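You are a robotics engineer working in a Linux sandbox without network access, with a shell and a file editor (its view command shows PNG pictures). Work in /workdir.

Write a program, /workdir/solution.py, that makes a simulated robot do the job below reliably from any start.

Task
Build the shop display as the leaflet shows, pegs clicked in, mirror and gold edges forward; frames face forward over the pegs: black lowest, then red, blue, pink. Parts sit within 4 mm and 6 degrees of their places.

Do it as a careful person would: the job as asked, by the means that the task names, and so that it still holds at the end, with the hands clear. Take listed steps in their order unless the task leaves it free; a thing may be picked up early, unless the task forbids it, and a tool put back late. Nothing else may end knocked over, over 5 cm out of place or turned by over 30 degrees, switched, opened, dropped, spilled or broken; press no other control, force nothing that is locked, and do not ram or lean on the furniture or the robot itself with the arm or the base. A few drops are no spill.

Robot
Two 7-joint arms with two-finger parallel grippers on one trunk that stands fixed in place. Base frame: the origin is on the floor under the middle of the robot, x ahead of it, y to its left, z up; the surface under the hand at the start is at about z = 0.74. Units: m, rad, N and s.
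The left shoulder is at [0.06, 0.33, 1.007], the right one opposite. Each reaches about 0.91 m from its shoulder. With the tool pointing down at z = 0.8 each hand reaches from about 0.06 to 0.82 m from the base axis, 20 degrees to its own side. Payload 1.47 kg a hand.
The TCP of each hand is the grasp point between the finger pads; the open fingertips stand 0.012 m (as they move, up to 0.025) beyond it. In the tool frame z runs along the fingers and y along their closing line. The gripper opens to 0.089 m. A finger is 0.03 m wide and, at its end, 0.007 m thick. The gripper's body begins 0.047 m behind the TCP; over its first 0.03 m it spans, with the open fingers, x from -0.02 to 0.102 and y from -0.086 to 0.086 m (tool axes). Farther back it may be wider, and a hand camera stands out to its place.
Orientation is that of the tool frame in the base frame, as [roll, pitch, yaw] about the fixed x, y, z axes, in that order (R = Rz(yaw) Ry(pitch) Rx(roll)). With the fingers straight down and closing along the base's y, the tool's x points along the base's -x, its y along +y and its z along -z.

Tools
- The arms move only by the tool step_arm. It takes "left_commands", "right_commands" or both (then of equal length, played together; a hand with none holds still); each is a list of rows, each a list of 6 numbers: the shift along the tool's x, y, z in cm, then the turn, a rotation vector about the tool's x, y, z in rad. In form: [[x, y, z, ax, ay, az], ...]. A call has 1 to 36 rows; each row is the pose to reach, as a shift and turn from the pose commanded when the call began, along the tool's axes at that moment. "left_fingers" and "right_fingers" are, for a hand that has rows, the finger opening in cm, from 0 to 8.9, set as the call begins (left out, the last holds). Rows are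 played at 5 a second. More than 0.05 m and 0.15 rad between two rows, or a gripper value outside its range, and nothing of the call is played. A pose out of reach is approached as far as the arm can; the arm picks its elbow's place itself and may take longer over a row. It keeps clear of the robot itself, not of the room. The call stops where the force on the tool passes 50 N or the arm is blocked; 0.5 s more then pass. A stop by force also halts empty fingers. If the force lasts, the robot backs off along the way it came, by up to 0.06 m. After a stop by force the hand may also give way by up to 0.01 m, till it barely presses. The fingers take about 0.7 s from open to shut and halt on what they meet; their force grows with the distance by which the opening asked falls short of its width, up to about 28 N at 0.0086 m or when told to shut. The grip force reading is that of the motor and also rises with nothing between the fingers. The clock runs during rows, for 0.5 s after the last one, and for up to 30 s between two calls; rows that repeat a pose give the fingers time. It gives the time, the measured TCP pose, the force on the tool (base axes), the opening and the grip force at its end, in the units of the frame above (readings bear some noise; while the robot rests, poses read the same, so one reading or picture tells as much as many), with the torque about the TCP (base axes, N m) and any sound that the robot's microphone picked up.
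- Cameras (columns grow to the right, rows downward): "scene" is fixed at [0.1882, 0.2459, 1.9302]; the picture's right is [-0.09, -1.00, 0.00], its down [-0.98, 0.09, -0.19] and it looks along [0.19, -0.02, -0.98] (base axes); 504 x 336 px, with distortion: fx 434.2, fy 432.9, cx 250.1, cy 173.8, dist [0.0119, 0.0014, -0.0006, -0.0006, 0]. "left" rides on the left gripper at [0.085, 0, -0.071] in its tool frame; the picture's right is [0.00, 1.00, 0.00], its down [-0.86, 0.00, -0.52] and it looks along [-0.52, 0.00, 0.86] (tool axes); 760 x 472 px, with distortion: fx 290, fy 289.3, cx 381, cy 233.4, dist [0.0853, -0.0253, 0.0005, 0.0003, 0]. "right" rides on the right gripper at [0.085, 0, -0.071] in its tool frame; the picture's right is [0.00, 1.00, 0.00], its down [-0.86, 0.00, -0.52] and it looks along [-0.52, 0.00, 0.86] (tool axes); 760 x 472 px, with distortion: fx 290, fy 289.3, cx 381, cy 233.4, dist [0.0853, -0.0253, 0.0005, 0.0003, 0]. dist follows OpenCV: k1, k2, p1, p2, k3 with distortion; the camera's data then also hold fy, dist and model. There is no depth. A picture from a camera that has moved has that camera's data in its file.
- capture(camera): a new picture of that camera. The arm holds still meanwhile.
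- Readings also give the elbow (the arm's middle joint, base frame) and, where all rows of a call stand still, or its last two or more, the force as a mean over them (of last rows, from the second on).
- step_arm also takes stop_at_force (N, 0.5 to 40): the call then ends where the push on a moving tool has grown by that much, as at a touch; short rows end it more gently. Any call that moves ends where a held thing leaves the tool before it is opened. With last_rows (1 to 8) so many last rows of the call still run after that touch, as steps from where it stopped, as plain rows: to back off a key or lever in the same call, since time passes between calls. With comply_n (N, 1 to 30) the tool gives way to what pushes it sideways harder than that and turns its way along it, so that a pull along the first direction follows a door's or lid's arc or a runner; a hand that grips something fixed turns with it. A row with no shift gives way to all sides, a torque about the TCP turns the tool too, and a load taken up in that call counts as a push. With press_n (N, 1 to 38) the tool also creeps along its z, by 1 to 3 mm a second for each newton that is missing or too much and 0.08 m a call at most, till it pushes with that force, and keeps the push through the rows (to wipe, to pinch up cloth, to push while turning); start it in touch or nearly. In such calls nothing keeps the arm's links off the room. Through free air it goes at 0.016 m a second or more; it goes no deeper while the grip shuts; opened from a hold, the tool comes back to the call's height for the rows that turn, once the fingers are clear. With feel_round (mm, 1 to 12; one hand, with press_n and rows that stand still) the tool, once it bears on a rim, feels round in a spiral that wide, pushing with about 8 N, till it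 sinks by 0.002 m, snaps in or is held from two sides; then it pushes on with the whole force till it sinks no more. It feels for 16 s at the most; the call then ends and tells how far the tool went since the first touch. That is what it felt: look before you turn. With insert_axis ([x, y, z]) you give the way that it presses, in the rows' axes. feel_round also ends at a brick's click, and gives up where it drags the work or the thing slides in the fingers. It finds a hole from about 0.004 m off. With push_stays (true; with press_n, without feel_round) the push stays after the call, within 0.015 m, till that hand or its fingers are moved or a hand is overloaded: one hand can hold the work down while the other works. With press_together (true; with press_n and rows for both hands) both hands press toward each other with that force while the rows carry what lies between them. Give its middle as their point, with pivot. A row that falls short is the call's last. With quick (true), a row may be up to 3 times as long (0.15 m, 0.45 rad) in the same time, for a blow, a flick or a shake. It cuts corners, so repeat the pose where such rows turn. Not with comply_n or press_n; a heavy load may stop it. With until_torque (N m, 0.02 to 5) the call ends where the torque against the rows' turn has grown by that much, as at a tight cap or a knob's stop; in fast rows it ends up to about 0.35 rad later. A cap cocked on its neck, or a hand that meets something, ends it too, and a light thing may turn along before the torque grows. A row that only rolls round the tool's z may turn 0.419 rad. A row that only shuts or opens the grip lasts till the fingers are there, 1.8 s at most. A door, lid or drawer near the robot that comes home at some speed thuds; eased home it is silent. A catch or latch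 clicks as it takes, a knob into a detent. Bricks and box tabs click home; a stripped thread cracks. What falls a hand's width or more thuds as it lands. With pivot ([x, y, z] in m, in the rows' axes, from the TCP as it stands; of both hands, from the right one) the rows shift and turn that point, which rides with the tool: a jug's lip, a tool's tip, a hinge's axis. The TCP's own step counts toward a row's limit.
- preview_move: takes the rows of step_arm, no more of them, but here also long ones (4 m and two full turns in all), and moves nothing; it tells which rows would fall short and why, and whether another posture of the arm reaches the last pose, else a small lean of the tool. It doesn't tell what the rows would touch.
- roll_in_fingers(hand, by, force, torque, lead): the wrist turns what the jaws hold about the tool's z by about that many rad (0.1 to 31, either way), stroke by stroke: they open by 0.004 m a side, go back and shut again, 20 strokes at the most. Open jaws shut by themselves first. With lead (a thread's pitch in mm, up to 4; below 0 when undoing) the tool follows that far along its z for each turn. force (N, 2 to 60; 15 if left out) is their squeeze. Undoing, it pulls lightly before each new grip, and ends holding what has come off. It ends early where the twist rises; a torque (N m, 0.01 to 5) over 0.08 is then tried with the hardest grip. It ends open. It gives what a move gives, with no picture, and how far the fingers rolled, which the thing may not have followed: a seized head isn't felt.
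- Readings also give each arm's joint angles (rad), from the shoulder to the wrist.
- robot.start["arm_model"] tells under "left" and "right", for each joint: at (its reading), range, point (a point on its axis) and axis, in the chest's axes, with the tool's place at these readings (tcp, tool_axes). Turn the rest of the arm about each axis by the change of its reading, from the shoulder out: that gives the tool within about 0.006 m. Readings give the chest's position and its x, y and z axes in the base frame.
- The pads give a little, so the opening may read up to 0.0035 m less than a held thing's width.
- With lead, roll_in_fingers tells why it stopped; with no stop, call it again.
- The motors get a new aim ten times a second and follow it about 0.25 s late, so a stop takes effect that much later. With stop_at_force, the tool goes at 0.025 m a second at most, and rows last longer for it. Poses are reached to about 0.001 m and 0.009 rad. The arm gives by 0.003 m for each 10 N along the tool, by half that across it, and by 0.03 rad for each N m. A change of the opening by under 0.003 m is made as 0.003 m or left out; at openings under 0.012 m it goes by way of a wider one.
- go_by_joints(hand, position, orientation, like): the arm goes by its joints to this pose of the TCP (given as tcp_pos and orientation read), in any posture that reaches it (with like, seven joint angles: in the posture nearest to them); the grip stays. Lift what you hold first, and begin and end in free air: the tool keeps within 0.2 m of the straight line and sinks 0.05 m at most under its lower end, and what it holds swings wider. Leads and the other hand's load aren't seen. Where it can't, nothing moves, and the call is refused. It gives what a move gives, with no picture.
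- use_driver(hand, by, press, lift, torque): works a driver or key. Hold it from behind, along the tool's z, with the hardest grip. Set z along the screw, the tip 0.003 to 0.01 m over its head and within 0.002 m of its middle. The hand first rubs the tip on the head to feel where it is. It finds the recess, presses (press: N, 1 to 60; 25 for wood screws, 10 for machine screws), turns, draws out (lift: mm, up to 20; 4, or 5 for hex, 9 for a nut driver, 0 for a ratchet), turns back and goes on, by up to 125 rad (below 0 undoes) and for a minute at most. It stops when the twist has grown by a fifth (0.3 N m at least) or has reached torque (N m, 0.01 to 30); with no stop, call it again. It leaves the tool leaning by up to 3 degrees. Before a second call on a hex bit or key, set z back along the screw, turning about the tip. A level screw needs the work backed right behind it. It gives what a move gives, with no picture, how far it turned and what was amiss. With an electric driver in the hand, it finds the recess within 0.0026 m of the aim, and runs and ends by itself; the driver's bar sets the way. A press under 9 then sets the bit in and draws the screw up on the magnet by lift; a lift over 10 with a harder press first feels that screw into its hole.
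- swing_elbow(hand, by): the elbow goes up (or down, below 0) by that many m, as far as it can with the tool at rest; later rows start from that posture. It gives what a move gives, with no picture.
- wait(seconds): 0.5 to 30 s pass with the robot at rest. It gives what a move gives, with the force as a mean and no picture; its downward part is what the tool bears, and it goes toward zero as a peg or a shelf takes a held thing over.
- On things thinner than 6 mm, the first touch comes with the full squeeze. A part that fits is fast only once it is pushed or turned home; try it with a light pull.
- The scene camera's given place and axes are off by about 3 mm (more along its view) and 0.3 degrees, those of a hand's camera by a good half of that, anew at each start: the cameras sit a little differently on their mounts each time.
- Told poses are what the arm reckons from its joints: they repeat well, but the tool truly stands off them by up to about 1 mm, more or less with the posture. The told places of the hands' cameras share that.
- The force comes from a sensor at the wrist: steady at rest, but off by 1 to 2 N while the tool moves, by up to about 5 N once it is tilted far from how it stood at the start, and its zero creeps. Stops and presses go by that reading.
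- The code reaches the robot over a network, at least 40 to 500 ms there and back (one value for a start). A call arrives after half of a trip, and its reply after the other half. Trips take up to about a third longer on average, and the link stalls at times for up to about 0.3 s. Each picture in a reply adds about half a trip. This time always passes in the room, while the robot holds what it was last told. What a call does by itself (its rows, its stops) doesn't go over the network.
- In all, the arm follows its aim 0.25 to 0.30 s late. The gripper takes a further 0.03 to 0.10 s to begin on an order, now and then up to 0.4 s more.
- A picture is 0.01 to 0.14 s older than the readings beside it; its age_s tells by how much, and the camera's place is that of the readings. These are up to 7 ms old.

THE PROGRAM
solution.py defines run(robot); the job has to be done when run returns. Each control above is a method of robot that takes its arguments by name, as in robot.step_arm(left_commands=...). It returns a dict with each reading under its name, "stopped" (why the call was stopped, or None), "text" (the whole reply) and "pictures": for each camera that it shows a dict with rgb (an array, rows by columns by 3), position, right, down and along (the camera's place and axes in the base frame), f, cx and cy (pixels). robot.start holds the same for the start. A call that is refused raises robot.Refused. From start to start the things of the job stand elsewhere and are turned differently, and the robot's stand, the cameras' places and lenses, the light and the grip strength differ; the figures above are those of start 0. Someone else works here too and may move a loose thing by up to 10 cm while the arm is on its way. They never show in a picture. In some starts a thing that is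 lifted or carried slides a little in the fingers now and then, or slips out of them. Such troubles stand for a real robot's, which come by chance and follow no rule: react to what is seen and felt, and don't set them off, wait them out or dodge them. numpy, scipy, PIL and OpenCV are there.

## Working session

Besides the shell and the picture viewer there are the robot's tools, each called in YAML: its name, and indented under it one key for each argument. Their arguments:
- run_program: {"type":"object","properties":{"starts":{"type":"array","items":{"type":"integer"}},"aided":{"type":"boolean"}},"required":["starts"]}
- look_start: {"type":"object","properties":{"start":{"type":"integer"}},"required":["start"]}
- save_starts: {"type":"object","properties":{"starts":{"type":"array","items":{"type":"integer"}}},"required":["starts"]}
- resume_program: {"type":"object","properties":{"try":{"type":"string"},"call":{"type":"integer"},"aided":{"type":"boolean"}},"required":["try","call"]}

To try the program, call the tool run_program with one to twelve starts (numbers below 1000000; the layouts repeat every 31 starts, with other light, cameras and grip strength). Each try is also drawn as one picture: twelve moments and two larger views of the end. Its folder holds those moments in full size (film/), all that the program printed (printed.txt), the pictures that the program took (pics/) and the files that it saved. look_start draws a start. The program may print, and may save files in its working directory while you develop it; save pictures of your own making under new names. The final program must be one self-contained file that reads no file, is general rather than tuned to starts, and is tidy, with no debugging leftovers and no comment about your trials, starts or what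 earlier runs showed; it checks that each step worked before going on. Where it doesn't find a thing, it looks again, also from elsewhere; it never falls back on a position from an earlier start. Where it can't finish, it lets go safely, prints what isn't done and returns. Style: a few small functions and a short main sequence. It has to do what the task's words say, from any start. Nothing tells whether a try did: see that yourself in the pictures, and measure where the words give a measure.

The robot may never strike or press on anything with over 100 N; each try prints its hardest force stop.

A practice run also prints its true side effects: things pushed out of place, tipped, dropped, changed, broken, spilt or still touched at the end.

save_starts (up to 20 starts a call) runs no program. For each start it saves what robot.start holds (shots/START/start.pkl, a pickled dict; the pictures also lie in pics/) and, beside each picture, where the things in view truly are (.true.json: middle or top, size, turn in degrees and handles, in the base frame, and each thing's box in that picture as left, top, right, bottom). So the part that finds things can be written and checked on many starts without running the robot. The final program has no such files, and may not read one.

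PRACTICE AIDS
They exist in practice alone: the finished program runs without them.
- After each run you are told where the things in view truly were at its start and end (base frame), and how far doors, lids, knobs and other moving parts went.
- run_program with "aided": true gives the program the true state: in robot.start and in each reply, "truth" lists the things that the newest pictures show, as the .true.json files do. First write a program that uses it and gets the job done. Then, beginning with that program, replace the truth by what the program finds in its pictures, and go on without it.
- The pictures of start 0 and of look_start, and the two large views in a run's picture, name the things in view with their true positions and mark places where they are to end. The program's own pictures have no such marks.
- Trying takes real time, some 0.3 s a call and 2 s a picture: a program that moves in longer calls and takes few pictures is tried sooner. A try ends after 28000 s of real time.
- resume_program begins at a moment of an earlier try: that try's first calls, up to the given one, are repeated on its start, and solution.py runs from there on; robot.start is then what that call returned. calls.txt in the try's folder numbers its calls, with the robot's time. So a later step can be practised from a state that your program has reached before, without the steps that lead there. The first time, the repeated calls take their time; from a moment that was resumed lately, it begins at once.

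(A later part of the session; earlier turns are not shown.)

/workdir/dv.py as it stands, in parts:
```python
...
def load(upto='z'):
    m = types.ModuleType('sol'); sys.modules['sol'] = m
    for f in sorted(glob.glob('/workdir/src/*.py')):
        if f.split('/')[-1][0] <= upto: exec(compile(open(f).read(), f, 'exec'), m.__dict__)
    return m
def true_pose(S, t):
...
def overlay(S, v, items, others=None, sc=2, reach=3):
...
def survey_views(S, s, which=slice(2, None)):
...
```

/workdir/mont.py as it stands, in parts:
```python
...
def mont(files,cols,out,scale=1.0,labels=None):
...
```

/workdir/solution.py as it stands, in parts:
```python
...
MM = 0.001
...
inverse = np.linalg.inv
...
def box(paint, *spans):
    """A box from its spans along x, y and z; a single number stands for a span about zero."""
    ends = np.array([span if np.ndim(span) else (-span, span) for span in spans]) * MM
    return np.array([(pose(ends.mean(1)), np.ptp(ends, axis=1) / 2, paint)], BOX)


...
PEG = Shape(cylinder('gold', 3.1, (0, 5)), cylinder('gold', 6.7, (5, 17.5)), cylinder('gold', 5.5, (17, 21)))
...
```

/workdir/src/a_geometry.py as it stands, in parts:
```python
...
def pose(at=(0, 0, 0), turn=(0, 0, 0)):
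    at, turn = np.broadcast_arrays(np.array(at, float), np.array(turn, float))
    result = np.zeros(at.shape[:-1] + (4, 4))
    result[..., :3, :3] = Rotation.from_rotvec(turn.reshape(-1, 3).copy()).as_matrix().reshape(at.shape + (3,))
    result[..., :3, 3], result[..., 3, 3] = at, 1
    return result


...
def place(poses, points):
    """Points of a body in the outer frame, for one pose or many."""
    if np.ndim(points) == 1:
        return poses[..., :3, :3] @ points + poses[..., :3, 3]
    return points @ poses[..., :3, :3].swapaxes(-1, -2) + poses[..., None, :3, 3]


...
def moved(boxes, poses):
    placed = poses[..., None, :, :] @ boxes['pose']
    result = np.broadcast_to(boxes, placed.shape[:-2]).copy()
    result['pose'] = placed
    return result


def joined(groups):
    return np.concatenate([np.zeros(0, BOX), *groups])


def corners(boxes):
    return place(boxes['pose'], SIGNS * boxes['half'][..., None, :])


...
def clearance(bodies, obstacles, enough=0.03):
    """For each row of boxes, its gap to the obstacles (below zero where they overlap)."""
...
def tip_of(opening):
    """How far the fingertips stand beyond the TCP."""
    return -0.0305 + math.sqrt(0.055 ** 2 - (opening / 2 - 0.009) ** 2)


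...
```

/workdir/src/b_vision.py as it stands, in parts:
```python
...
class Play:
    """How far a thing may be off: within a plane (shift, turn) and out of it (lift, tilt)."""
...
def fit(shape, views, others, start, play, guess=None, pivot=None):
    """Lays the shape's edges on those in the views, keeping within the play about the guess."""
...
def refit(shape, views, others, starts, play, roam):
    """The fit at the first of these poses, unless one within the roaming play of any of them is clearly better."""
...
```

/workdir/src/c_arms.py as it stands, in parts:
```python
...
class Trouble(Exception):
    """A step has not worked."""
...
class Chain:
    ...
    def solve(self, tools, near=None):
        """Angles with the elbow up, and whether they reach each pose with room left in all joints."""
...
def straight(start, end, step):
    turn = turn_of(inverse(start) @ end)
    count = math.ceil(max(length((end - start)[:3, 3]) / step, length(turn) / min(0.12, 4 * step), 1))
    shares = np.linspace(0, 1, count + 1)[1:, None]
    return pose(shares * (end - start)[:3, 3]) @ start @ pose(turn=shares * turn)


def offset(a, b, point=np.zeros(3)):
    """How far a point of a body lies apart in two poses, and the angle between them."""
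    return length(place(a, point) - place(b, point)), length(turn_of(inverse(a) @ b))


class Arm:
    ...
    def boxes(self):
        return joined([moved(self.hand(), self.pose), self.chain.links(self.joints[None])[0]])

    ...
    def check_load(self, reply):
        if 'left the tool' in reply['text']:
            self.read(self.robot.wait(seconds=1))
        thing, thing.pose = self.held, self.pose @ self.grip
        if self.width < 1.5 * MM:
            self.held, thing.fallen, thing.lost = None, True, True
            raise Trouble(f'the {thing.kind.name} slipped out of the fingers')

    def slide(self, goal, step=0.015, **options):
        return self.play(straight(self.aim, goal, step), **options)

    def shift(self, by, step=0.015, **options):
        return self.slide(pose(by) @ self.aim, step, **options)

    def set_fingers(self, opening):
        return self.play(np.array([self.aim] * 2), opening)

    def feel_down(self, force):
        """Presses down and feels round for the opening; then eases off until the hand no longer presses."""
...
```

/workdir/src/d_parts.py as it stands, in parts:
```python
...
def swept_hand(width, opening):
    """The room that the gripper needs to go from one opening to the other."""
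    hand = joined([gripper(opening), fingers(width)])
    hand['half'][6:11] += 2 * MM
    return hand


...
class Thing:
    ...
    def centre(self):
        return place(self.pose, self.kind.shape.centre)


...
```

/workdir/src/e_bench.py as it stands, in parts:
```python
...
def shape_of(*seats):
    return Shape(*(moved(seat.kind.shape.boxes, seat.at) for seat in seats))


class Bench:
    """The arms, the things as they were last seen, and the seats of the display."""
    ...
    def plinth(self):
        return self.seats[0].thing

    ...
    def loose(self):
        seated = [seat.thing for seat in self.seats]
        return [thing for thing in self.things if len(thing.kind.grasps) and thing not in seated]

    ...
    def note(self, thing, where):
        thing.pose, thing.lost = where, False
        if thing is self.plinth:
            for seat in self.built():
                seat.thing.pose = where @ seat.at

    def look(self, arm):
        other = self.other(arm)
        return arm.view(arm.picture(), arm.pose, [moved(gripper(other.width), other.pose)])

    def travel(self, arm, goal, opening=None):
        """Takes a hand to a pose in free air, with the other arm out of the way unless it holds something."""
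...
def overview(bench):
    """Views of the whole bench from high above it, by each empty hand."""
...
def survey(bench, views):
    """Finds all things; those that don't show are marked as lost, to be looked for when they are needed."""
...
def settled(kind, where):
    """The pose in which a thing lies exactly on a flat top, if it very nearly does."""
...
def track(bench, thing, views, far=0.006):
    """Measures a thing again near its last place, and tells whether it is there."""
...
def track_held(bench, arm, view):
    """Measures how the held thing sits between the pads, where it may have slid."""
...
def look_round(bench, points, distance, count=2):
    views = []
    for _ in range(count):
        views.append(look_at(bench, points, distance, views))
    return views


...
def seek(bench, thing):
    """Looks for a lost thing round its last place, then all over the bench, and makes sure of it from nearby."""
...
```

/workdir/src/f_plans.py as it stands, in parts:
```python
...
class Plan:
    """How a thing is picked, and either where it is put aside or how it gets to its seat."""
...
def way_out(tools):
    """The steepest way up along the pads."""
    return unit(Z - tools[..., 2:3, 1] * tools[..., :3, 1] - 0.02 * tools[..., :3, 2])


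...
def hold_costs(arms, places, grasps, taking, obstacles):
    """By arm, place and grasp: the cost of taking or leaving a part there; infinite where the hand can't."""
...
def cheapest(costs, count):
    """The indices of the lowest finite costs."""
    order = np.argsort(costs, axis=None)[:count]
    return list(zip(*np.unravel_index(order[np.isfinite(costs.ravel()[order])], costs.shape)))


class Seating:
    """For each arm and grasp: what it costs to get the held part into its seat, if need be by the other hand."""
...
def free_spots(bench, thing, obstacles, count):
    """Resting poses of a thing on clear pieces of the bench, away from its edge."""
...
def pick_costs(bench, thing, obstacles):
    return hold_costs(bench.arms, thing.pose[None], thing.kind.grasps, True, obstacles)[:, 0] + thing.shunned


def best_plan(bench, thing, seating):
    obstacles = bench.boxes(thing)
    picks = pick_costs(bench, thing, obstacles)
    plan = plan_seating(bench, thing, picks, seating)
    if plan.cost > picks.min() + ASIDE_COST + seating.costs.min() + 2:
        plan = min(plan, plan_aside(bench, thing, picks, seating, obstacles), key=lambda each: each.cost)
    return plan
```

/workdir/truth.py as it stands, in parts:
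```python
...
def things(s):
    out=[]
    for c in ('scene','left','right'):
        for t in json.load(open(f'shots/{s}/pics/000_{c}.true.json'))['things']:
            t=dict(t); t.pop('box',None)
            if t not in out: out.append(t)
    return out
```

```bash
cd /workdir; cat > src/g_skills.py <<'E'


# ---------------------------------------------------------------- picking, handing over and seating

def raised(where, height):
    return pose(height * Z) @ where


def close_on(arm, thing, grasp):
    """Shuts the fingers on a thing, which the pads draw to their middle."""
    arm.set_fingers(0)
    if abs(arm.width - grasp['width']) > 2.5 * MM + thing.kind.wobble * 0.08:
        raise Trouble(f'the fingers missed the {thing.kind.name}')
    meant = inverse(grasp['tool'])
    error = place(inverse(arm.pose) @ thing.pose, grasp['at']) - place(meant, grasp['at'])
    arm.held, arm.grip = thing, pose(error * (1, 0, 1)) @ meant


def let_go(arm, away=None):
    """Opens the fingers a little and draws the hand back."""
    arm.held = None
    arm.set_fingers(arm.width + RELEASE)
    arm.shift(HOVER * (way_out(arm.aim) if away is None else away), 0.012)


def pick(bench, thing, hold):
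    arm, grasp, planned = hold.arm, hold.grasp, thing.pose

    def goal(back=0):
        tool = thing.pose @ grasp['entry']
        return pose(back * way_out(tool)) @ tool

    def look_again(tolerance):
        view = bench.look(arm)
        thing.lost = not track(bench, thing, [view])
        if thing.lost or offset(thing.pose @ grasp['entry'], planned @ grasp['entry'], 0.02 * Z)[0] > tolerance:
            raise Trouble(f'the {thing.kind.name} is not where it was')
        return view

    bench.travel(arm, goal(HOVER), grasp['opening'])
    view = look_again(0.012)
    for other in bench.loose():
        if other is not thing and not other.lost and clearance(moved(grasp['taking'], thing.pose)[None], other.boxes())[0] < 0.015:
            track(bench, other, [view])
    if np.isinf(hold_costs([arm], thing.pose[None], grasp[None], True, bench.boxes(thing))):
        raise Trouble(f'there is no room round the {thing.kind.name}')
    planned = thing.pose
    try:
        arm.play(np.r_[straight(arm.aim, goal(HOVER), 0.005), straight(goal(HOVER), goal(), 0.005)], stop_at_force=6)
        look_again(0.005)
        if offset(arm.pose, goal())[0] > 1.2 * MM and not arm.slide(goal(), 0.003, stop_at_force=6)['stopped']:
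            arm.pose = arm.pose
        if offset(arm.pose, goal())[0] > 3 * MM:
            raise Trouble(f'the fingers met something at the {thing.kind.name}')
        close_on(arm, thing, grasp)
    except Trouble:
        arm.set_fingers(grasp['opening'])
        arm.shift(HOVER * way_out(arm.aim))
        raise
    thing.fallen = False
    arm.shift(0.04 * Z, 0.008)


def hand_over(bench, thing, plan):
    giver, taker, grasp = plan.first.arm, plan.second.arm, plan.second.grasp
    bench.travel(giver, plan.meeting @ inverse(giver.grip))
    track_held(bench, giver, bench.look(giver))
    bench.travel(taker, thing.pose @ grasp['tool'] @ pose(-0.035 * Z), grasp['opening'])
    giver.check_load(giver.wait())
    play = Play(1.5 * MM, 0.02, 1.5 * MM, 0.02)
    found = refit(thing.kind.shape, [bench.look(taker)], bench.boxes(thing), [thing.pose], play, replace(play, shift=4 * MM, lift=4 * MM))
    thing.pose = found.pose if found.share > SEEN else thing.pose
    goal = thing.pose @ grasp['tool']
    try:
        taker.play(np.r_[straight(taker.aim, goal @ pose(-0.03 * Z), 0.005), straight(goal @ pose(-0.03 * Z), goal, 0.005)], stop_at_force=5)
        close_on(taker, thing, grasp)
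    except Trouble:
        taker.set_fingers(grasp['opening'])
        taker.shift(-HOVER * taker.aim[:3, 2])
        raise
    let_go(giver, -giver.aim[:3, 2])
    taker.check_load(taker.wait())


def put_down(bench, arm, spot):
    thing = arm.held
    bench.travel(arm, raised(spot, 0.03) @ inverse(arm.grip))
    track_held(bench, arm, bench.look(arm))
    goal = spot @ inverse(arm.grip)
    arm.play(np.r_[straight(arm.aim, raised(goal, 0.008), 0.005), straight(raised(goal, 0.008), raised(goal, -0.5 * MM), 0.002)],
             stop_at_force=3)
    let_go(arm)
    thing.pose = settled(thing.kind, thing.pose)
    thing.lost = thing.fallen = not track(bench, thing, [bench.look(arm)])


def seat_pose(bench, seat, views):
    """Where a seat is, going by the whole display and then by the parts that bear it; None if they don't show."""
    if not (track(bench, bench.plinth, views, 0.004) or track(bench, bench.plinth, views, 0.05)):
        return None
    others, play = bench.boxes(*(each.thing for each in seat.on)), Play(MM, 0.004, 0.5 * MM, 0.006)
    found = fit(shape_of(*seat.on), views, others, bench.plinth.pose, play)
    return (found.pose if found.share > SEEN else bench.plinth.pose) @ seat.at


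def misfit(thing, where):
    """How far a thing is from a pose, as a share of what is allowed."""
    apart, angles = offset(thing.pose, where @ thing.kind.twins, thing.kind.shape.centre)
    angles = math.acos(min(1, thing.pose[:3, 2] @ where[:3, 2])) / 3 if thing.kind.shape is PEG else angles
    return np.maximum(apart / (3 * MM), angles / 0.075).min()


def insert(bench, arm, seat, twin):
    """Brings the held part into its seat, looking again at each stage, and lets go once it is seen to be in."""
    thing, kind, where = arm.held, seat.kind, bench.plinth.pose @ seat.at

    def goal(above, ahead=kind.sidestep):
        return where @ pose(np.array([0, -ahead, above]) * MM) @ twin @ inverse(arm.grip)

    def look_again():
        nonlocal where
        view = bench.look(arm)
        track_held(bench, arm, view)
        seen = seat_pose(bench, seat, [view])
        if seen is None:
            arm.shift(0.04 * Z)
            seek(bench, bench.plinth, [arm])
        where = bench.plinth.pose @ seat.at if seen is None else seen

    for _ in range(6):
        bench.travel(arm, goal(kind.depth + 26))
        look_again()
        if offset(arm.aim, goal(kind.depth + 26))[0] > 0.014:
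            continue
        arm.play(np.r_[straight(arm.aim, goal(kind.depth + 20), 0.005), straight(goal(kind.depth + 20), goal(kind.depth + 5), 0.005)],
                 stop_at_force=5)
        look_again()
        if offset(arm.aim, goal(kind.depth + 5))[0] < 0.007:
            mouth = goal(kind.depth + 3, 0)
            arm.play(np.r_[straight(arm.aim, mouth, 0.002), [mouth], straight(mouth, goal(-MM / MM, 0), 0.002)], stop_at_force=4)
            if kind.push and (thing.pose - where)[2, 3] > 1 * MM + (twin[2, 3]):
                arm.feel_down(kind.push)
            look_again()
            if misfit(thing, where) < 1:
                return let_go(arm)
        if offset(arm.aim, goal(0))[0] < 0.1:
            arm.shift(max(0, (goal(kind.depth + 26) - arm.aim)[2, 3]) * Z, 0.006)
    raise Trouble(f'the {kind.name} does not go into its place')


def click_in(bench, arm, seat):
    """Presses a peg with the shut fingertips, harder each time, until it clicks."""
    top = place(bench.plinth.pose @ seat.at, 21 * MM * Z)
    touch = pose(top + tip_of(0) * Z - arm.aim[:3, 3]) @ arm.aim
    arm.slide(raised(touch, 0.025))
    arm.set_fingers(0)
    arm.slide(raised(touch, 0.005), 0.007)
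    clicked = any('snap' in arm.slide(raised(touch, -0.022), 0.002, stop_at_force=force)['text'] for force in (16, 26, 34, 40))
    arm.slide(raised(touch, HOVER))
    arm.set_fingers(0.03)
    return clicked


def sits_right(bench, seat, thing, views):
    """Measures a part against its seat."""
    where = seat_pose(bench, seat, views)
    shape = thing.kind.shape
    play = Play(2.5 * MM, 5 * MM / shape.size, 2.5 * MM, 2.5 * MM / shape.size)
    found = refit(shape, views, bench.boxes(thing), [thing.pose], play, replace(play, shift=4 * MM, lift=4 * MM))
    if found.share > SEEN:
        thing.pose = found.pose
    return where is not None and found.share > SEEN and misfit(thing, where) < 1


def confirm(bench, seat, thing, views):
    """Enters a part in its seat if these views, or else two closer ones, show it there. If not, it counts as loose again."""
    seat.thing = None
    points = place(bench.plinth.pose @ seat.at, thing.kind.shape.corners[::5])
    if sits_right(bench, seat, thing, views) or sits_right(bench, seat, thing, look_round(bench, points, 0.15 + thing.kind.shape.size / 2)):
        seat.thing = thing
        bench.note(bench.plinth, bench.plinth.pose)
    else:
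        thing.lost = thing.fallen = True
    return seat.thing is thing
E
cat > src/h_run.py <<'E'


# ---------------------------------------------------------------- the job

def display_before(bench, seat):
    """The boxes of all that will stand in the display when this seat's turn comes."""
    earlier = bench.seats[:bench.seats.index(seat)]
    return joined(moved(each.kind.shape.boxes, bench.plinth.pose @ each.at) for each in earlier)


def carry_out(bench, thing, plan, seat):
    pick(bench, thing, plan.first)
    if plan.spot is not None:
        return put_down(bench, plan.first.arm, plan.spot)
    if plan.second:
        hand_over(bench, thing, plan)
    arm = (plan.second or plan.first).arm
    insert(bench, arm, seat, plan.twin)
    if thing.kind.shape is PEG and not click_in(bench, arm, seat):
        print('no click was heard from the peg')
    if not confirm(bench, seat, thing, [bench.look(arm)]):
        raise Trouble(f'the {thing.kind.name} does not sit right')


def empty_hands(bench):
    """Puts down whatever a hand still holds, on the cheapest free spot."""
    for arm in bench.arms:
        if arm.held:
            thing, grasp = arm.held, np.zeros(1, GRASP)
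            grasp['tool'], grasp['leaving'] = inverse(arm.grip), moved(swept_hand(arm.width, arm.width + RELEASE), inverse(arm.grip))
            spots = free_spots(bench, thing, bench.boxes(thing), 300, thing.pose)
            for _, spot, _ in cheapest(hold_costs([arm], spots, grasp, False, bench.boxes(thing)), 4):
                with contextlib.suppress(Trouble):
                    if arm.held:
                        put_down(bench, arm, spots[spot])


def fill(bench, seat):
    """Gets a part of the right kind into a seat, in as many goes as that takes."""
    for _ in range(10):
        candidates = sorted((thing for thing in bench.loose() if thing.kind is seat.kind), key=lambda thing: (thing.lost, thing.pose[0, 3]))
        thing, plan = candidates[0], Plan()
        try:
            for each in [thing for thing in bench.loose() if thing.lost and thing.fallen] or candidates[:thing.lost]:
                seek(bench, each)
            seating = Seating(bench, seat, bench.boxes(*candidates))
            for thing in candidates:
                plan = Plan() if thing.lost else best_plan(bench, thing, seating)
                if plan.first:
                    break
            else:
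                raise Trouble(f'there is no way to take a {seat.kind.name} to its place')
            carry_out(bench, thing, plan, seat)
        except Trouble as trouble:
            print(trouble)
            empty_hands(bench)
        if seat.thing:
            return True
    return False


def run(robot):
    cv2.setNumThreads(1)
    bench = Bench(robot)
    survey(bench, overview(bench))
    for seat in bench.seats[1:]:
        if not fill(bench, seat):
            break
    for arm in bench.arms:
        bench.travel(arm, arm.home)
    missing = [seat.kind.name for seat in bench.seats if not seat.thing]
    print('not done: ' + ', '.join(missing) if missing else 'the display is built')
E
cat > dev/off.py <<'E'
# offline planner test with perfect perception
import sys; sys.path.insert(0,'/workdir')
from dv import *; from truth import things; import time,pickle
S=load('h'); np.set_printoptions(precision=2,suppress=True,linewidth=170)
def scene(s):
    class R: start=pickle.load(open(f'/workdir/shots/{s}/start.pkl','rb'))
    B=S.Bench(R); B.outline,L=pickle.load(open(f'/workdir/view/sv{s}.pkl','rb'))
    B.outline=cv2.convexHull(np.r_[B.outline,B.outline-[0.75,0]*(B.outline[:,:1]>B.outline[:,0].max()-0.05)].astype('f4'))[:,0]
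    kinds={**S.KINDS,**{k.name:k for g in S.STOCK for k,_ in g}}
    B.things=[S.Thing(kinds[n],p,l) for n,p,l in L]; B.seats[0].thing=B.things[0]
    TT=[true_pose(S,t) for t in things(s)]
    for t in B.things:
        if t.lost:
            key=[k for k in('header','frame','peg') if k in t.kind.name]
            for kk,_,T in TT:
                if [kk]==key and min(np.linalg.norm(o.centre()-S.place(T,t.kind.shape.centre)) for o in B.things if not o.lost and key[0] in o.kind.name or o is B.things[0])>0.016:
                    t.pose=S.settled(t.kind,T); t.lost=False; break
    for a in B.arms: a.aim=a.pose=a.home; a.joints=a.chain.solve(a.home[None])[0][0]
    return B
def desc(t,p):
    g=p.first.grasp; z=(t.pose@g['entry'])[2,2]
    return f"{p.first.arm.side[0]}{'~' if abs(g['entry']-g['tool']).max()>1e-6 else ''}{np.degrees(np.arccos(-z)):.0f}"+('A' if p.spot is not None else 'H' if p.second else '')+f":{p.cost:.0f}"
if __name__=='__main__':
  for s in map(int,sys.argv[1:]):
    B=scene(s); line=f'{s:2d}'; t0=time.time()
    for seat in B.seats[1:]:
        C=sorted([t for t in B.loose() if t.kind is seat.kind],key=lambda t:(t.lost,t.pose[0,3])); out=''
        st=S.Seating(B,seat,B.boxes(*C)); t=C[0]
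        for k in range(3):
            for t in C:
                p=S.Plan() if t.lost else S.best_plan(B,t,st)
                if p.first: break
            else:
                t=C[0]; free=np.isfinite(S.pick_costs(B,t,S.box('grey',1,1,1))).any()
                out+='?' if t.lost else 'SEAT!' if np.isinf(st.costs).all() else 'PLAN!' if np.isfinite(S.pick_costs(B,t,B.boxes(t))).any() else 'BLOCK!' if free else 'FAR!'; break
            out+=desc(t,p)+'>'*(p.spot is not None)
            if p.spot is None: break
            t.pose=p.spot; C=[t]
        seat.thing=t; t.lost=False; B.note(B.plinth,B.plinth.pose); line+=f' {seat.kind.name[:2].upper()} {out}'
    print(line,f'{time.time()-t0:.0f}s',flush=True)
E
export OMP_NUM_THREADS=1; python dev/off.py 0 6
```

```text
 0 SI l22:0 SI l22:0 SH l0:0 SH l0:0 SH l0:0 SH l0:0 PE l0H:10 PE lnanH:9 PE r0H:11 PE ? MI l22:0 HE l0:0 NA l22:3 BL l0:1 RE l50:-0 BL l50:-0 PI SEAT! 43s
 6 SI l22:1 SI l22:0 SH l0:0 SH l0:0 SH l0:0 SH l0:0 PE l0H:9 PE r0:1 PE r0:4 PE r0:2 MI l22:1 HE l0:1 NA r22:3 BL r50:-0 RE l0:1 BL l50:-0 PI SEAT! 31s/workdir/dev/off.py:22: RuntimeWarning: invalid value encountered in arccos
  return f"{p.first.arm.side[0]}{'~' if abs(g['entry']-g['tool']).max()>1e-6 else ''}{np.degrees(np.arccos(-z)):.0f}"+('A' if p.spot is not None else 'H' if p.second else '')+f":{p.cost:.0f}"
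```

```bash
cd /workdir; cat > /tmp/p.py <<'E'
import sys; sys.path.insert(0,'/workdir'); sys.path.insert(0,'/workdir/dev')
from off import *; from mont import mont
B=scene(6)
for t in B.things[-4:]: print(t.centre(),t.pose[:3,2],t.lost)
V,_=survey_views(S,6); ims=[overlay(S,v,[(S.PEG,t.pose) for t in B.things[-4:]],sc=1) for v in V[:4]]; mont(ims,2,'view/a.png')
# pink
for seat in B.seats[1:-1]:
    seat.thing=[t for t in B.loose() if t.kind is seat.kind][0]
B.note(B.plinth,B.plinth.pose); seat=B.seats[-1]; G=seat.kind.grasps; W=B.plinth.pose@seat.at
for g in G:
    z=g['tool'][:3,2]
    if abs(z[1])<0.01 and abs(z[0])>0.6 and abs(g['entry']-g['tool']).max()<1e-6:
        h=S.moved(g['leaving'],W); print(g['at']*1000,z,g['tool'][2,0].round(1),[(t.kind.name,(S.clearance(h[:,None],t.boxes())*1000).round(0)[[0,1,2,3,4,5,6,7,8,9,10]].tolist()) for t in B.things if t.kind is not seat.kind and S.clearance(h[None],t.boxes())[0]<0.001])
E
OMP_NUM_THREADS=1 python /tmp/p.py | cut -c1-260
```

```text
[0.69 0.05 0.75] [ 0.2   0.98 -0.  ] False
[ 0.74 -0.38  0.76] [0. 0. 1.] False
[ 0.76 -0.27  0.77] [0. 0. 1.] False
[ 0.75 -0.25  0.76] [0. 0. 1.] False
[32.   5.5 30. ] [ 0.71 -0.   -0.71] 0.7 [('mirror', [17.0, 16.0, 30.0, 30.0, 5.0, -29.0, 30.0, 30.0, -16.0, -9.0, 19.0]), ('header', [30.0, 30.0, 30.0, 30.0, 30.0, -17.0, 30.0, 30.0, -20.0, -13.0, 15.0])]
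[32.   5.5 30. ] [-0.71  0.   -0.71] 0.7 [('mirror', [30.0, 30.0, 17.0, 16.0, 30.0, 30.0, 3.0, -31.0, -16.0, 14.0, 19.0]), ('header', [30.0, 30.0, 30.0, 30.0, 30.0, 30.0, 28.0, 1.0, -12.0, 1.0, 15.0])]
[32.   5.5 30. ] [-0.71  0.   -0.71] -0.7 [('mirror', [17.0, 16.0, 30.0, 30.0, 5.0, -29.0, 30.0, 30.0, -16.0, 14.0, 19.0]), ('header', [30.0, 30.0, 30.0, 30.0, 30.0, 3.0, 30.0, 30.0, -6.0, 1.0, 30.0])]
[32.   5.5 30. ] [-0.88  0.   -0.47] 0.9 [('mirror', [30.0, 30.0, 17.0, 16.0, 30.0, 30.0, 3.0, -31.0, -16.0, 17.0, 19.0])]
[32.   5.5 30. ] [-0.88  0.   -0.47] -0.9 [('mirror', [17.0, 16.0, 30.0, 30.0, 5.0, -29.0, 30.0, 30.0, -16.0, 17.0, 19.0])]
[ 0.  7. 30.] [ 0.71 -0.   -0.71] -0.7 [('mirror', [30.0, 30.0, 13.0, 12.0, 30.0, 30.0, -1.0, -27.0, -18.0, -3.0, 17.0]), ('header', [30.0, 30.0, 30.0, 30.0, 30.0, 30.0, 20.0, -27.0, -22.0, -15.0, 15.0])]
[ 0.  7. 30.] [ 0.71 -0.   -0.71] 0.7 [('mirror', [13.0, 12.0, 30.0, 30.0, 1.0, -25.0, 30.0, 30.0, -18.0, -3.0, 17.0]), ('header', [30.0, 30.0, 30.0, 30.0, 23.0, -25.0, 30.0, 30.0, -22.0, -15.0, 13.0])]
[ 0.  7. 30.] [-0.71  0.   -0.71] 0.7 [('mirror', [30.0, 30.0, 13.0, 12.0, 30.0, 30.0, -1.0, -27.0, -18.0, -3.0, 17.0]), ('header', [30.0, 30.0, 30.0, 30.0, 30.0, 30.0, 20.0, -27.0, -22.0, -15.0, 13.0])]
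[ 0.  7. 30.] [-0.71  0.   -0.71] -0.7 [('mirror', [13.0, 12.0, 30.0, 30.0, 1.0, -25.0, 30.0, 30.0, -18.0, -3.0, 17.0]), ('header', [30.0, 30.0, 30.0, 30.0, 23.0, -25.0, 30.0, 30.0, -22.0, -15.0, 15.0])]
[ 0.  7. 30.] [ 0.88 -0.   -0.47] -0.9 [('mirror', [30.0, 30.0, 13.0, 12.0, 30.0, 30.0, -1.0, -27.0, -18.0, -5.0, 17.0]), ('header', [30.0, 30.0, 30.0, 30.0, 30.0, 30.0, 27.0, 2.0, -5.0, -3.0, 30.0])]
[ 0.  7. 30.] [ 0.88 -0.   -0.47] 0.9 [('mirror', [13.0, 12.0, 30.0, 30.0, 1.0, -25.0, 30.0, 30.0, -18.0, -5.0, 17.0]), ('header', [30.0, 30.0, 30.0, 30.0, 30.0, 4.0, 30.0, 30.0, -11.0, -3.0, 13.0])]
[ 0.  7. 30.] [-0.88  0.   -0.47] 0.9 [('mirror', [30.0, 30.0, 13.0, 12.0, 30.0, 30.0, -1.0, -27.0, -18.0, -5.0, 17.0]), ('header', [30.0, 30.0, 30.0, 30.0, 30.0, 30.0, 27.0, 2.0, -11.0, -3.0, 13.0])]
[ 0.  7. 30.] [-0.88  0.   -0.47] -0.9 [('mirror', [13.0, 12.0, 30.0, 30.0, 1.0, -25.0, 30.0, 30.0, -18.0, -5.0, 17.0]), ('header', [30.0, 30.0, 30.0, 30.0, 30.0, 4.0, 30.0, 30.0, -5.0, -3.0, 30.0])]
[-36.    9.5  30. ] [ 0.71 -0.   -0.71] -0.7 [('mirror', [30.0, 30.0, 9.0, 8.0, 30.0, 30.0, -6.0, -22.0, -20.0, 18.0, 15.0]), ('header', [30.0, 30.0, 30.0, 30.0, 30.0, 30.0, 26.0, 2.0, -5.0, 5.0, 30.0])]
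[-36.    9.5  30. ] [ 0.71 -0.   -0.71] 0.7 [('mirror', [9.0, 8.0, 30.0, 30.0, -4.0, -20.0, 30.0, 30.0, -20.0, 18.0, 15.0]), ('header', [30.0, 30.0, 30.0, 30.0, 29.0, 4.0, 30.0, 30.0, -11.0, 5.0, 11.0])]
[-36.    9.5  30. ] [-0.71  0.   -0.71] 0.7 [('mirror', [30.0, 30.0, 9.0, 8.0, 30.0, 30.0, -6.0, -22.0, -20.0, -13.0, 15.0]), ('header', [30.0, 30.0, 30.0, 30.0, 30.0, 30.0, 26.0, -21.0, -24.0, -17.0, 11.0])]
[-36.    9.5  30. ] [ 0.88 -0.   -0.47] -0.9 [('mirror', [30.0, 30.0, 9.0, 8.0, 30.0, 30.0, -6.0, -22.0, -20.0, 20.0, 15.0])]
[-36.    9.5  30. ] [ 0.88 -0.   -0.47] 0.9 [('mirror', [9.0, 8.0, 30.0, 30.0, -4.0, -20.0, 30.0, 30.0, -20.0, 20.0, 15.0])]
[54.  4. 24.] [ 0.77 -0.   -0.64] 0.8 [('mirror', [20.0, 19.0, 30.0, 30.0, 8.0, -27.0, 30.0, 30.0, -15.0, -8.0, 20.0]), ('header', [30.0, 30.0, 30.0, 30.0, 30.0, -11.0, 30.0, 30.0, -19.0, -12.0, 16.0])]
[54.  4. 24.] [-0.77  0.   -0.64] 0.8 [('mirror', [30.0, 30.0, 20.0, 19.0, 30.0, 30.0, 6.0, -20.0, -13.0, 30.0, 20.0])]
[54.  4. 24.] [-0.77  0.   -0.64] -0.8 [('mirror', [20.0, 19.0, 30.0, 30.0, 8.0, -17.0, 30.0, 30.0, -10.0, 30.0, 30.0])]
[54.  4. 24.] [-0.91  0.   -0.42] 0.9 [('side panel', [26.0, 26.0, 14.0, 11.0, 30.0, 30.0, 0.0, 13.0, 30.0, 30.0, 30.0]), ('mirror', [30.0, 30.0, 20.0, 19.0, 30.0, 30.0, 6.0, -13.0, -0.0, 30.0, 20.0])]
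[54.  4. 24.] [-0.91  0.   -0.42] -0.9 [('mirror', [20.0, 19.0, 30.0, 30.0, 8.0, -10.0, 30.0, 30.0, 2.0, 30.0, 30.0])]
[54.  4. 24.] [-0.97  0.   -0.24] 1.0 [('side panel', [22.0, 22.0, 18.0, 11.0, 23.0, 27.0, -3.0, 8.0, 28.0, 30.0, 30.0]), ('mirror', [30.0, 30.0, 20.0, 19.0, 30.0, 30.0, 6.0, -9.0, 7.0, 30.0, 20.0])]
[54.  4. 24.] [-0.97  0.   -0.24] -1.0 [('side panel', [18.0, 11.0, 22.0, 22.0, -1.0, 10.0, 21.0, 24.0, 28.0, 30.0, 30.0]), ('mirror', [20.0, 19.0, 30.0, 30.0, 8.0, -6.0, 30.0, 30.0, 9.0, 30.0, 30.0])]
```

View /workdir/view/a.png

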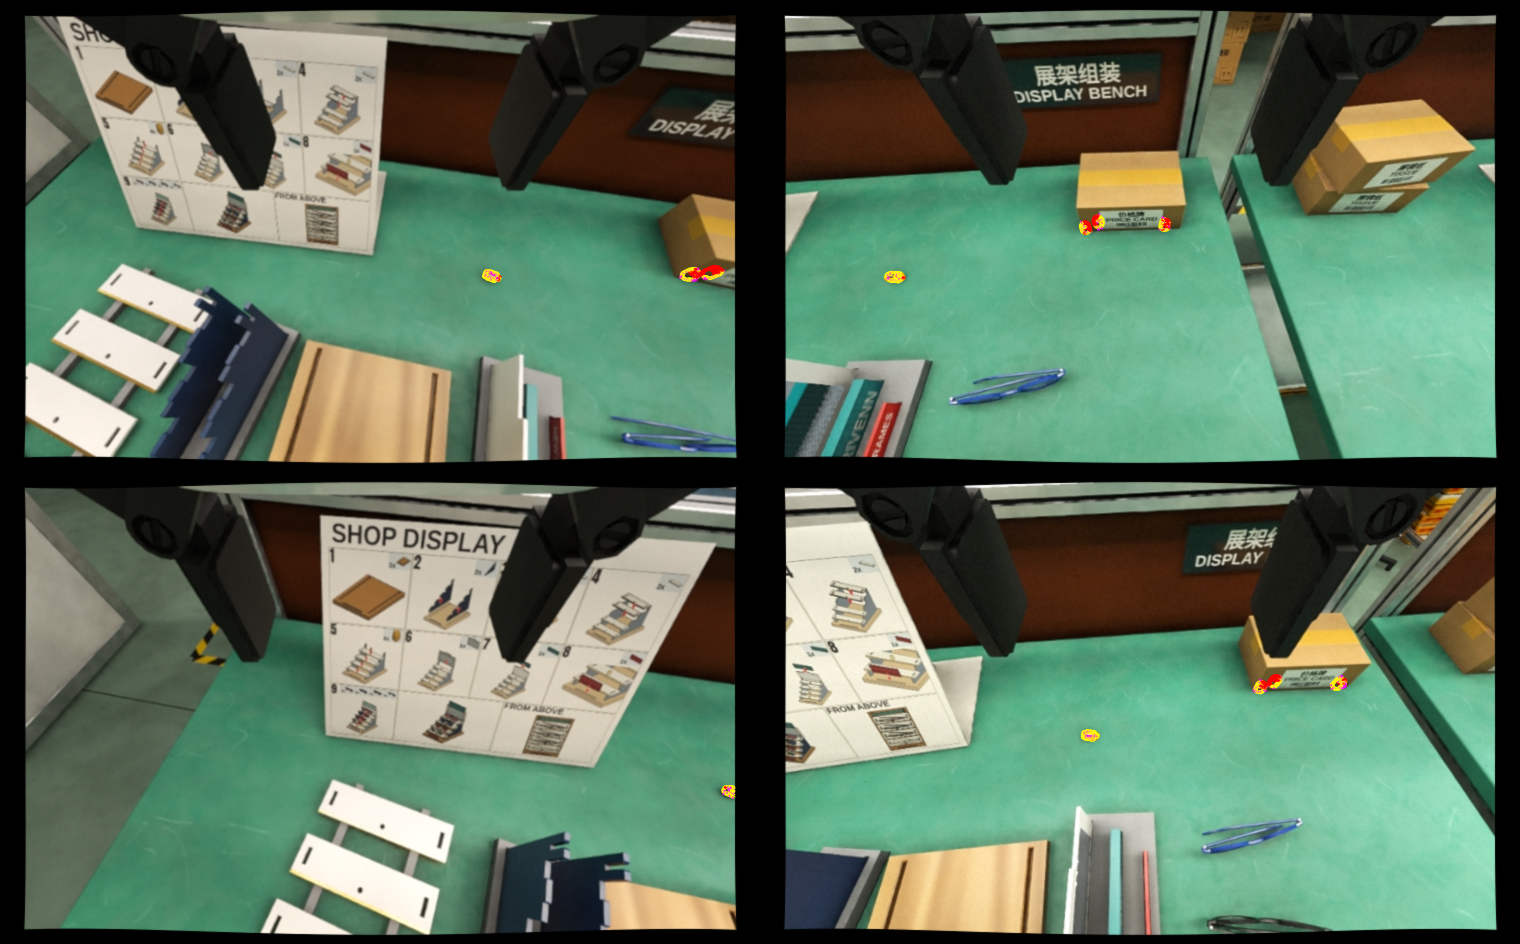

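```bash
cd /workdir && ls -la . src dev && wc -l src/*
```

```text
.:
total 108
drwxr-xr-x  9 agent agent  4096 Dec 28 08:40 .
drwxr-xr-x 22 root  root   4096 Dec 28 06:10 ..
-rw-r--r--  1 agent agent   312 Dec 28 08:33 data.py
drwxr-xr-x  2 agent agent  4096 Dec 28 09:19 dev
-rw-r--r--  1 agent agent  2946 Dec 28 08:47 dv.py
-rw-r--r--  1 agent agent  1024 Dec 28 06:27 geo.py
-rw-r--r--  1 agent agent   640 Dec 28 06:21 mont.py
-rw-r--r--  1 agent agent  1668 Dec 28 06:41 ortho.py
drwxr-xr-x  2 agent agent  4096 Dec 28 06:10 pics
drwxr-xr-x 52 agent agent  4096 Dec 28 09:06 runs
drwxr-xr-x 33 agent agent  4096 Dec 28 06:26 shots
-rw-r--r--  1 agent agent 37339 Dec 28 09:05 solution.py
drwxr-xr-x  2 agent agent  4096 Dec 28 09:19 src
drwxr-xr-x  3 agent agent  4096 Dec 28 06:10 start0
-rw-r--r--  1 agent agent   274 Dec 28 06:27 truth.py
drwxr-xr-x  2 agent agent  4096 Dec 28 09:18 view

dev:
total 76
drwxr-xr-x 2 agent agent  4096 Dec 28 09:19 .
drwxr-xr-x 9 agent agent  4096 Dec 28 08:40 ..
-rw-r--r-- 1 agent agent  3020 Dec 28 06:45 kin.py
-rw-r--r-- 1 agent agent  2503 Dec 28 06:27 lib0.py
-rw-r--r-- 1 agent agent  2757 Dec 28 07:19 lib1.py
-rw-r--r-- 1 agent agent  2472 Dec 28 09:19 off.py
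-rw-r--r-- 1 agent agent   520 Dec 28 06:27 t1.py
-rw-r--r-- 1 agent agent  1236 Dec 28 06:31 t2.py
-rw-r--r-- 1 agent agent  1308 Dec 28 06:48 t3.py
-rw-r--r-- 1 agent agent   902 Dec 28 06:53 t4.py
-rw-r--r-- 1 agent agent  9682 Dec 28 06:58 t5.py
-rw-r--r-- 1 agent agent 11235 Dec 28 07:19 t6.py
-rw-r--r-- 1 agent agent  5001 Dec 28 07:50 t7.py
-rw-r--r-- 1 agent agent  1689 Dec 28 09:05 t8.py

src:
total 104
drwxr-xr-x 2 agent agent  4096 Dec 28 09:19 .
drwxr-xr-x 9 agent agent  4096 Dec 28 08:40 ..
-rw-r--r-- 1 agent agent  9917 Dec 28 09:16 a_geometry.py
-rw-r--r-- 1 agent agent 16622 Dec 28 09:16 b_vision.py
-rw-r--r-- 1 agent agent  9726 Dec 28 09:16 c_arms.py
-rw-r--r-- 1 agent agent  8774 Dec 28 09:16 d_parts.py
-rw-r--r-- 1 agent agent 10797 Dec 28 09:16 e_bench.py
-rw-r--r-- 1 agent agent  8411 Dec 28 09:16 f_plans.py
-rw-r--r-- 1 agent agent  8239 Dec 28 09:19 g_skills.py
-rw-r--r-- 1 agent agent  3011 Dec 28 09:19 h_run.py
  216 src/a_geometry.py
  302 src/b_vision.py
  180 src/c_arms.py
  164 src/d_parts.py
  209 src/e_bench.py
  154 src/f_plans.py
  184 src/g_skills.py
   72 src/h_run.py
 1481 total
```

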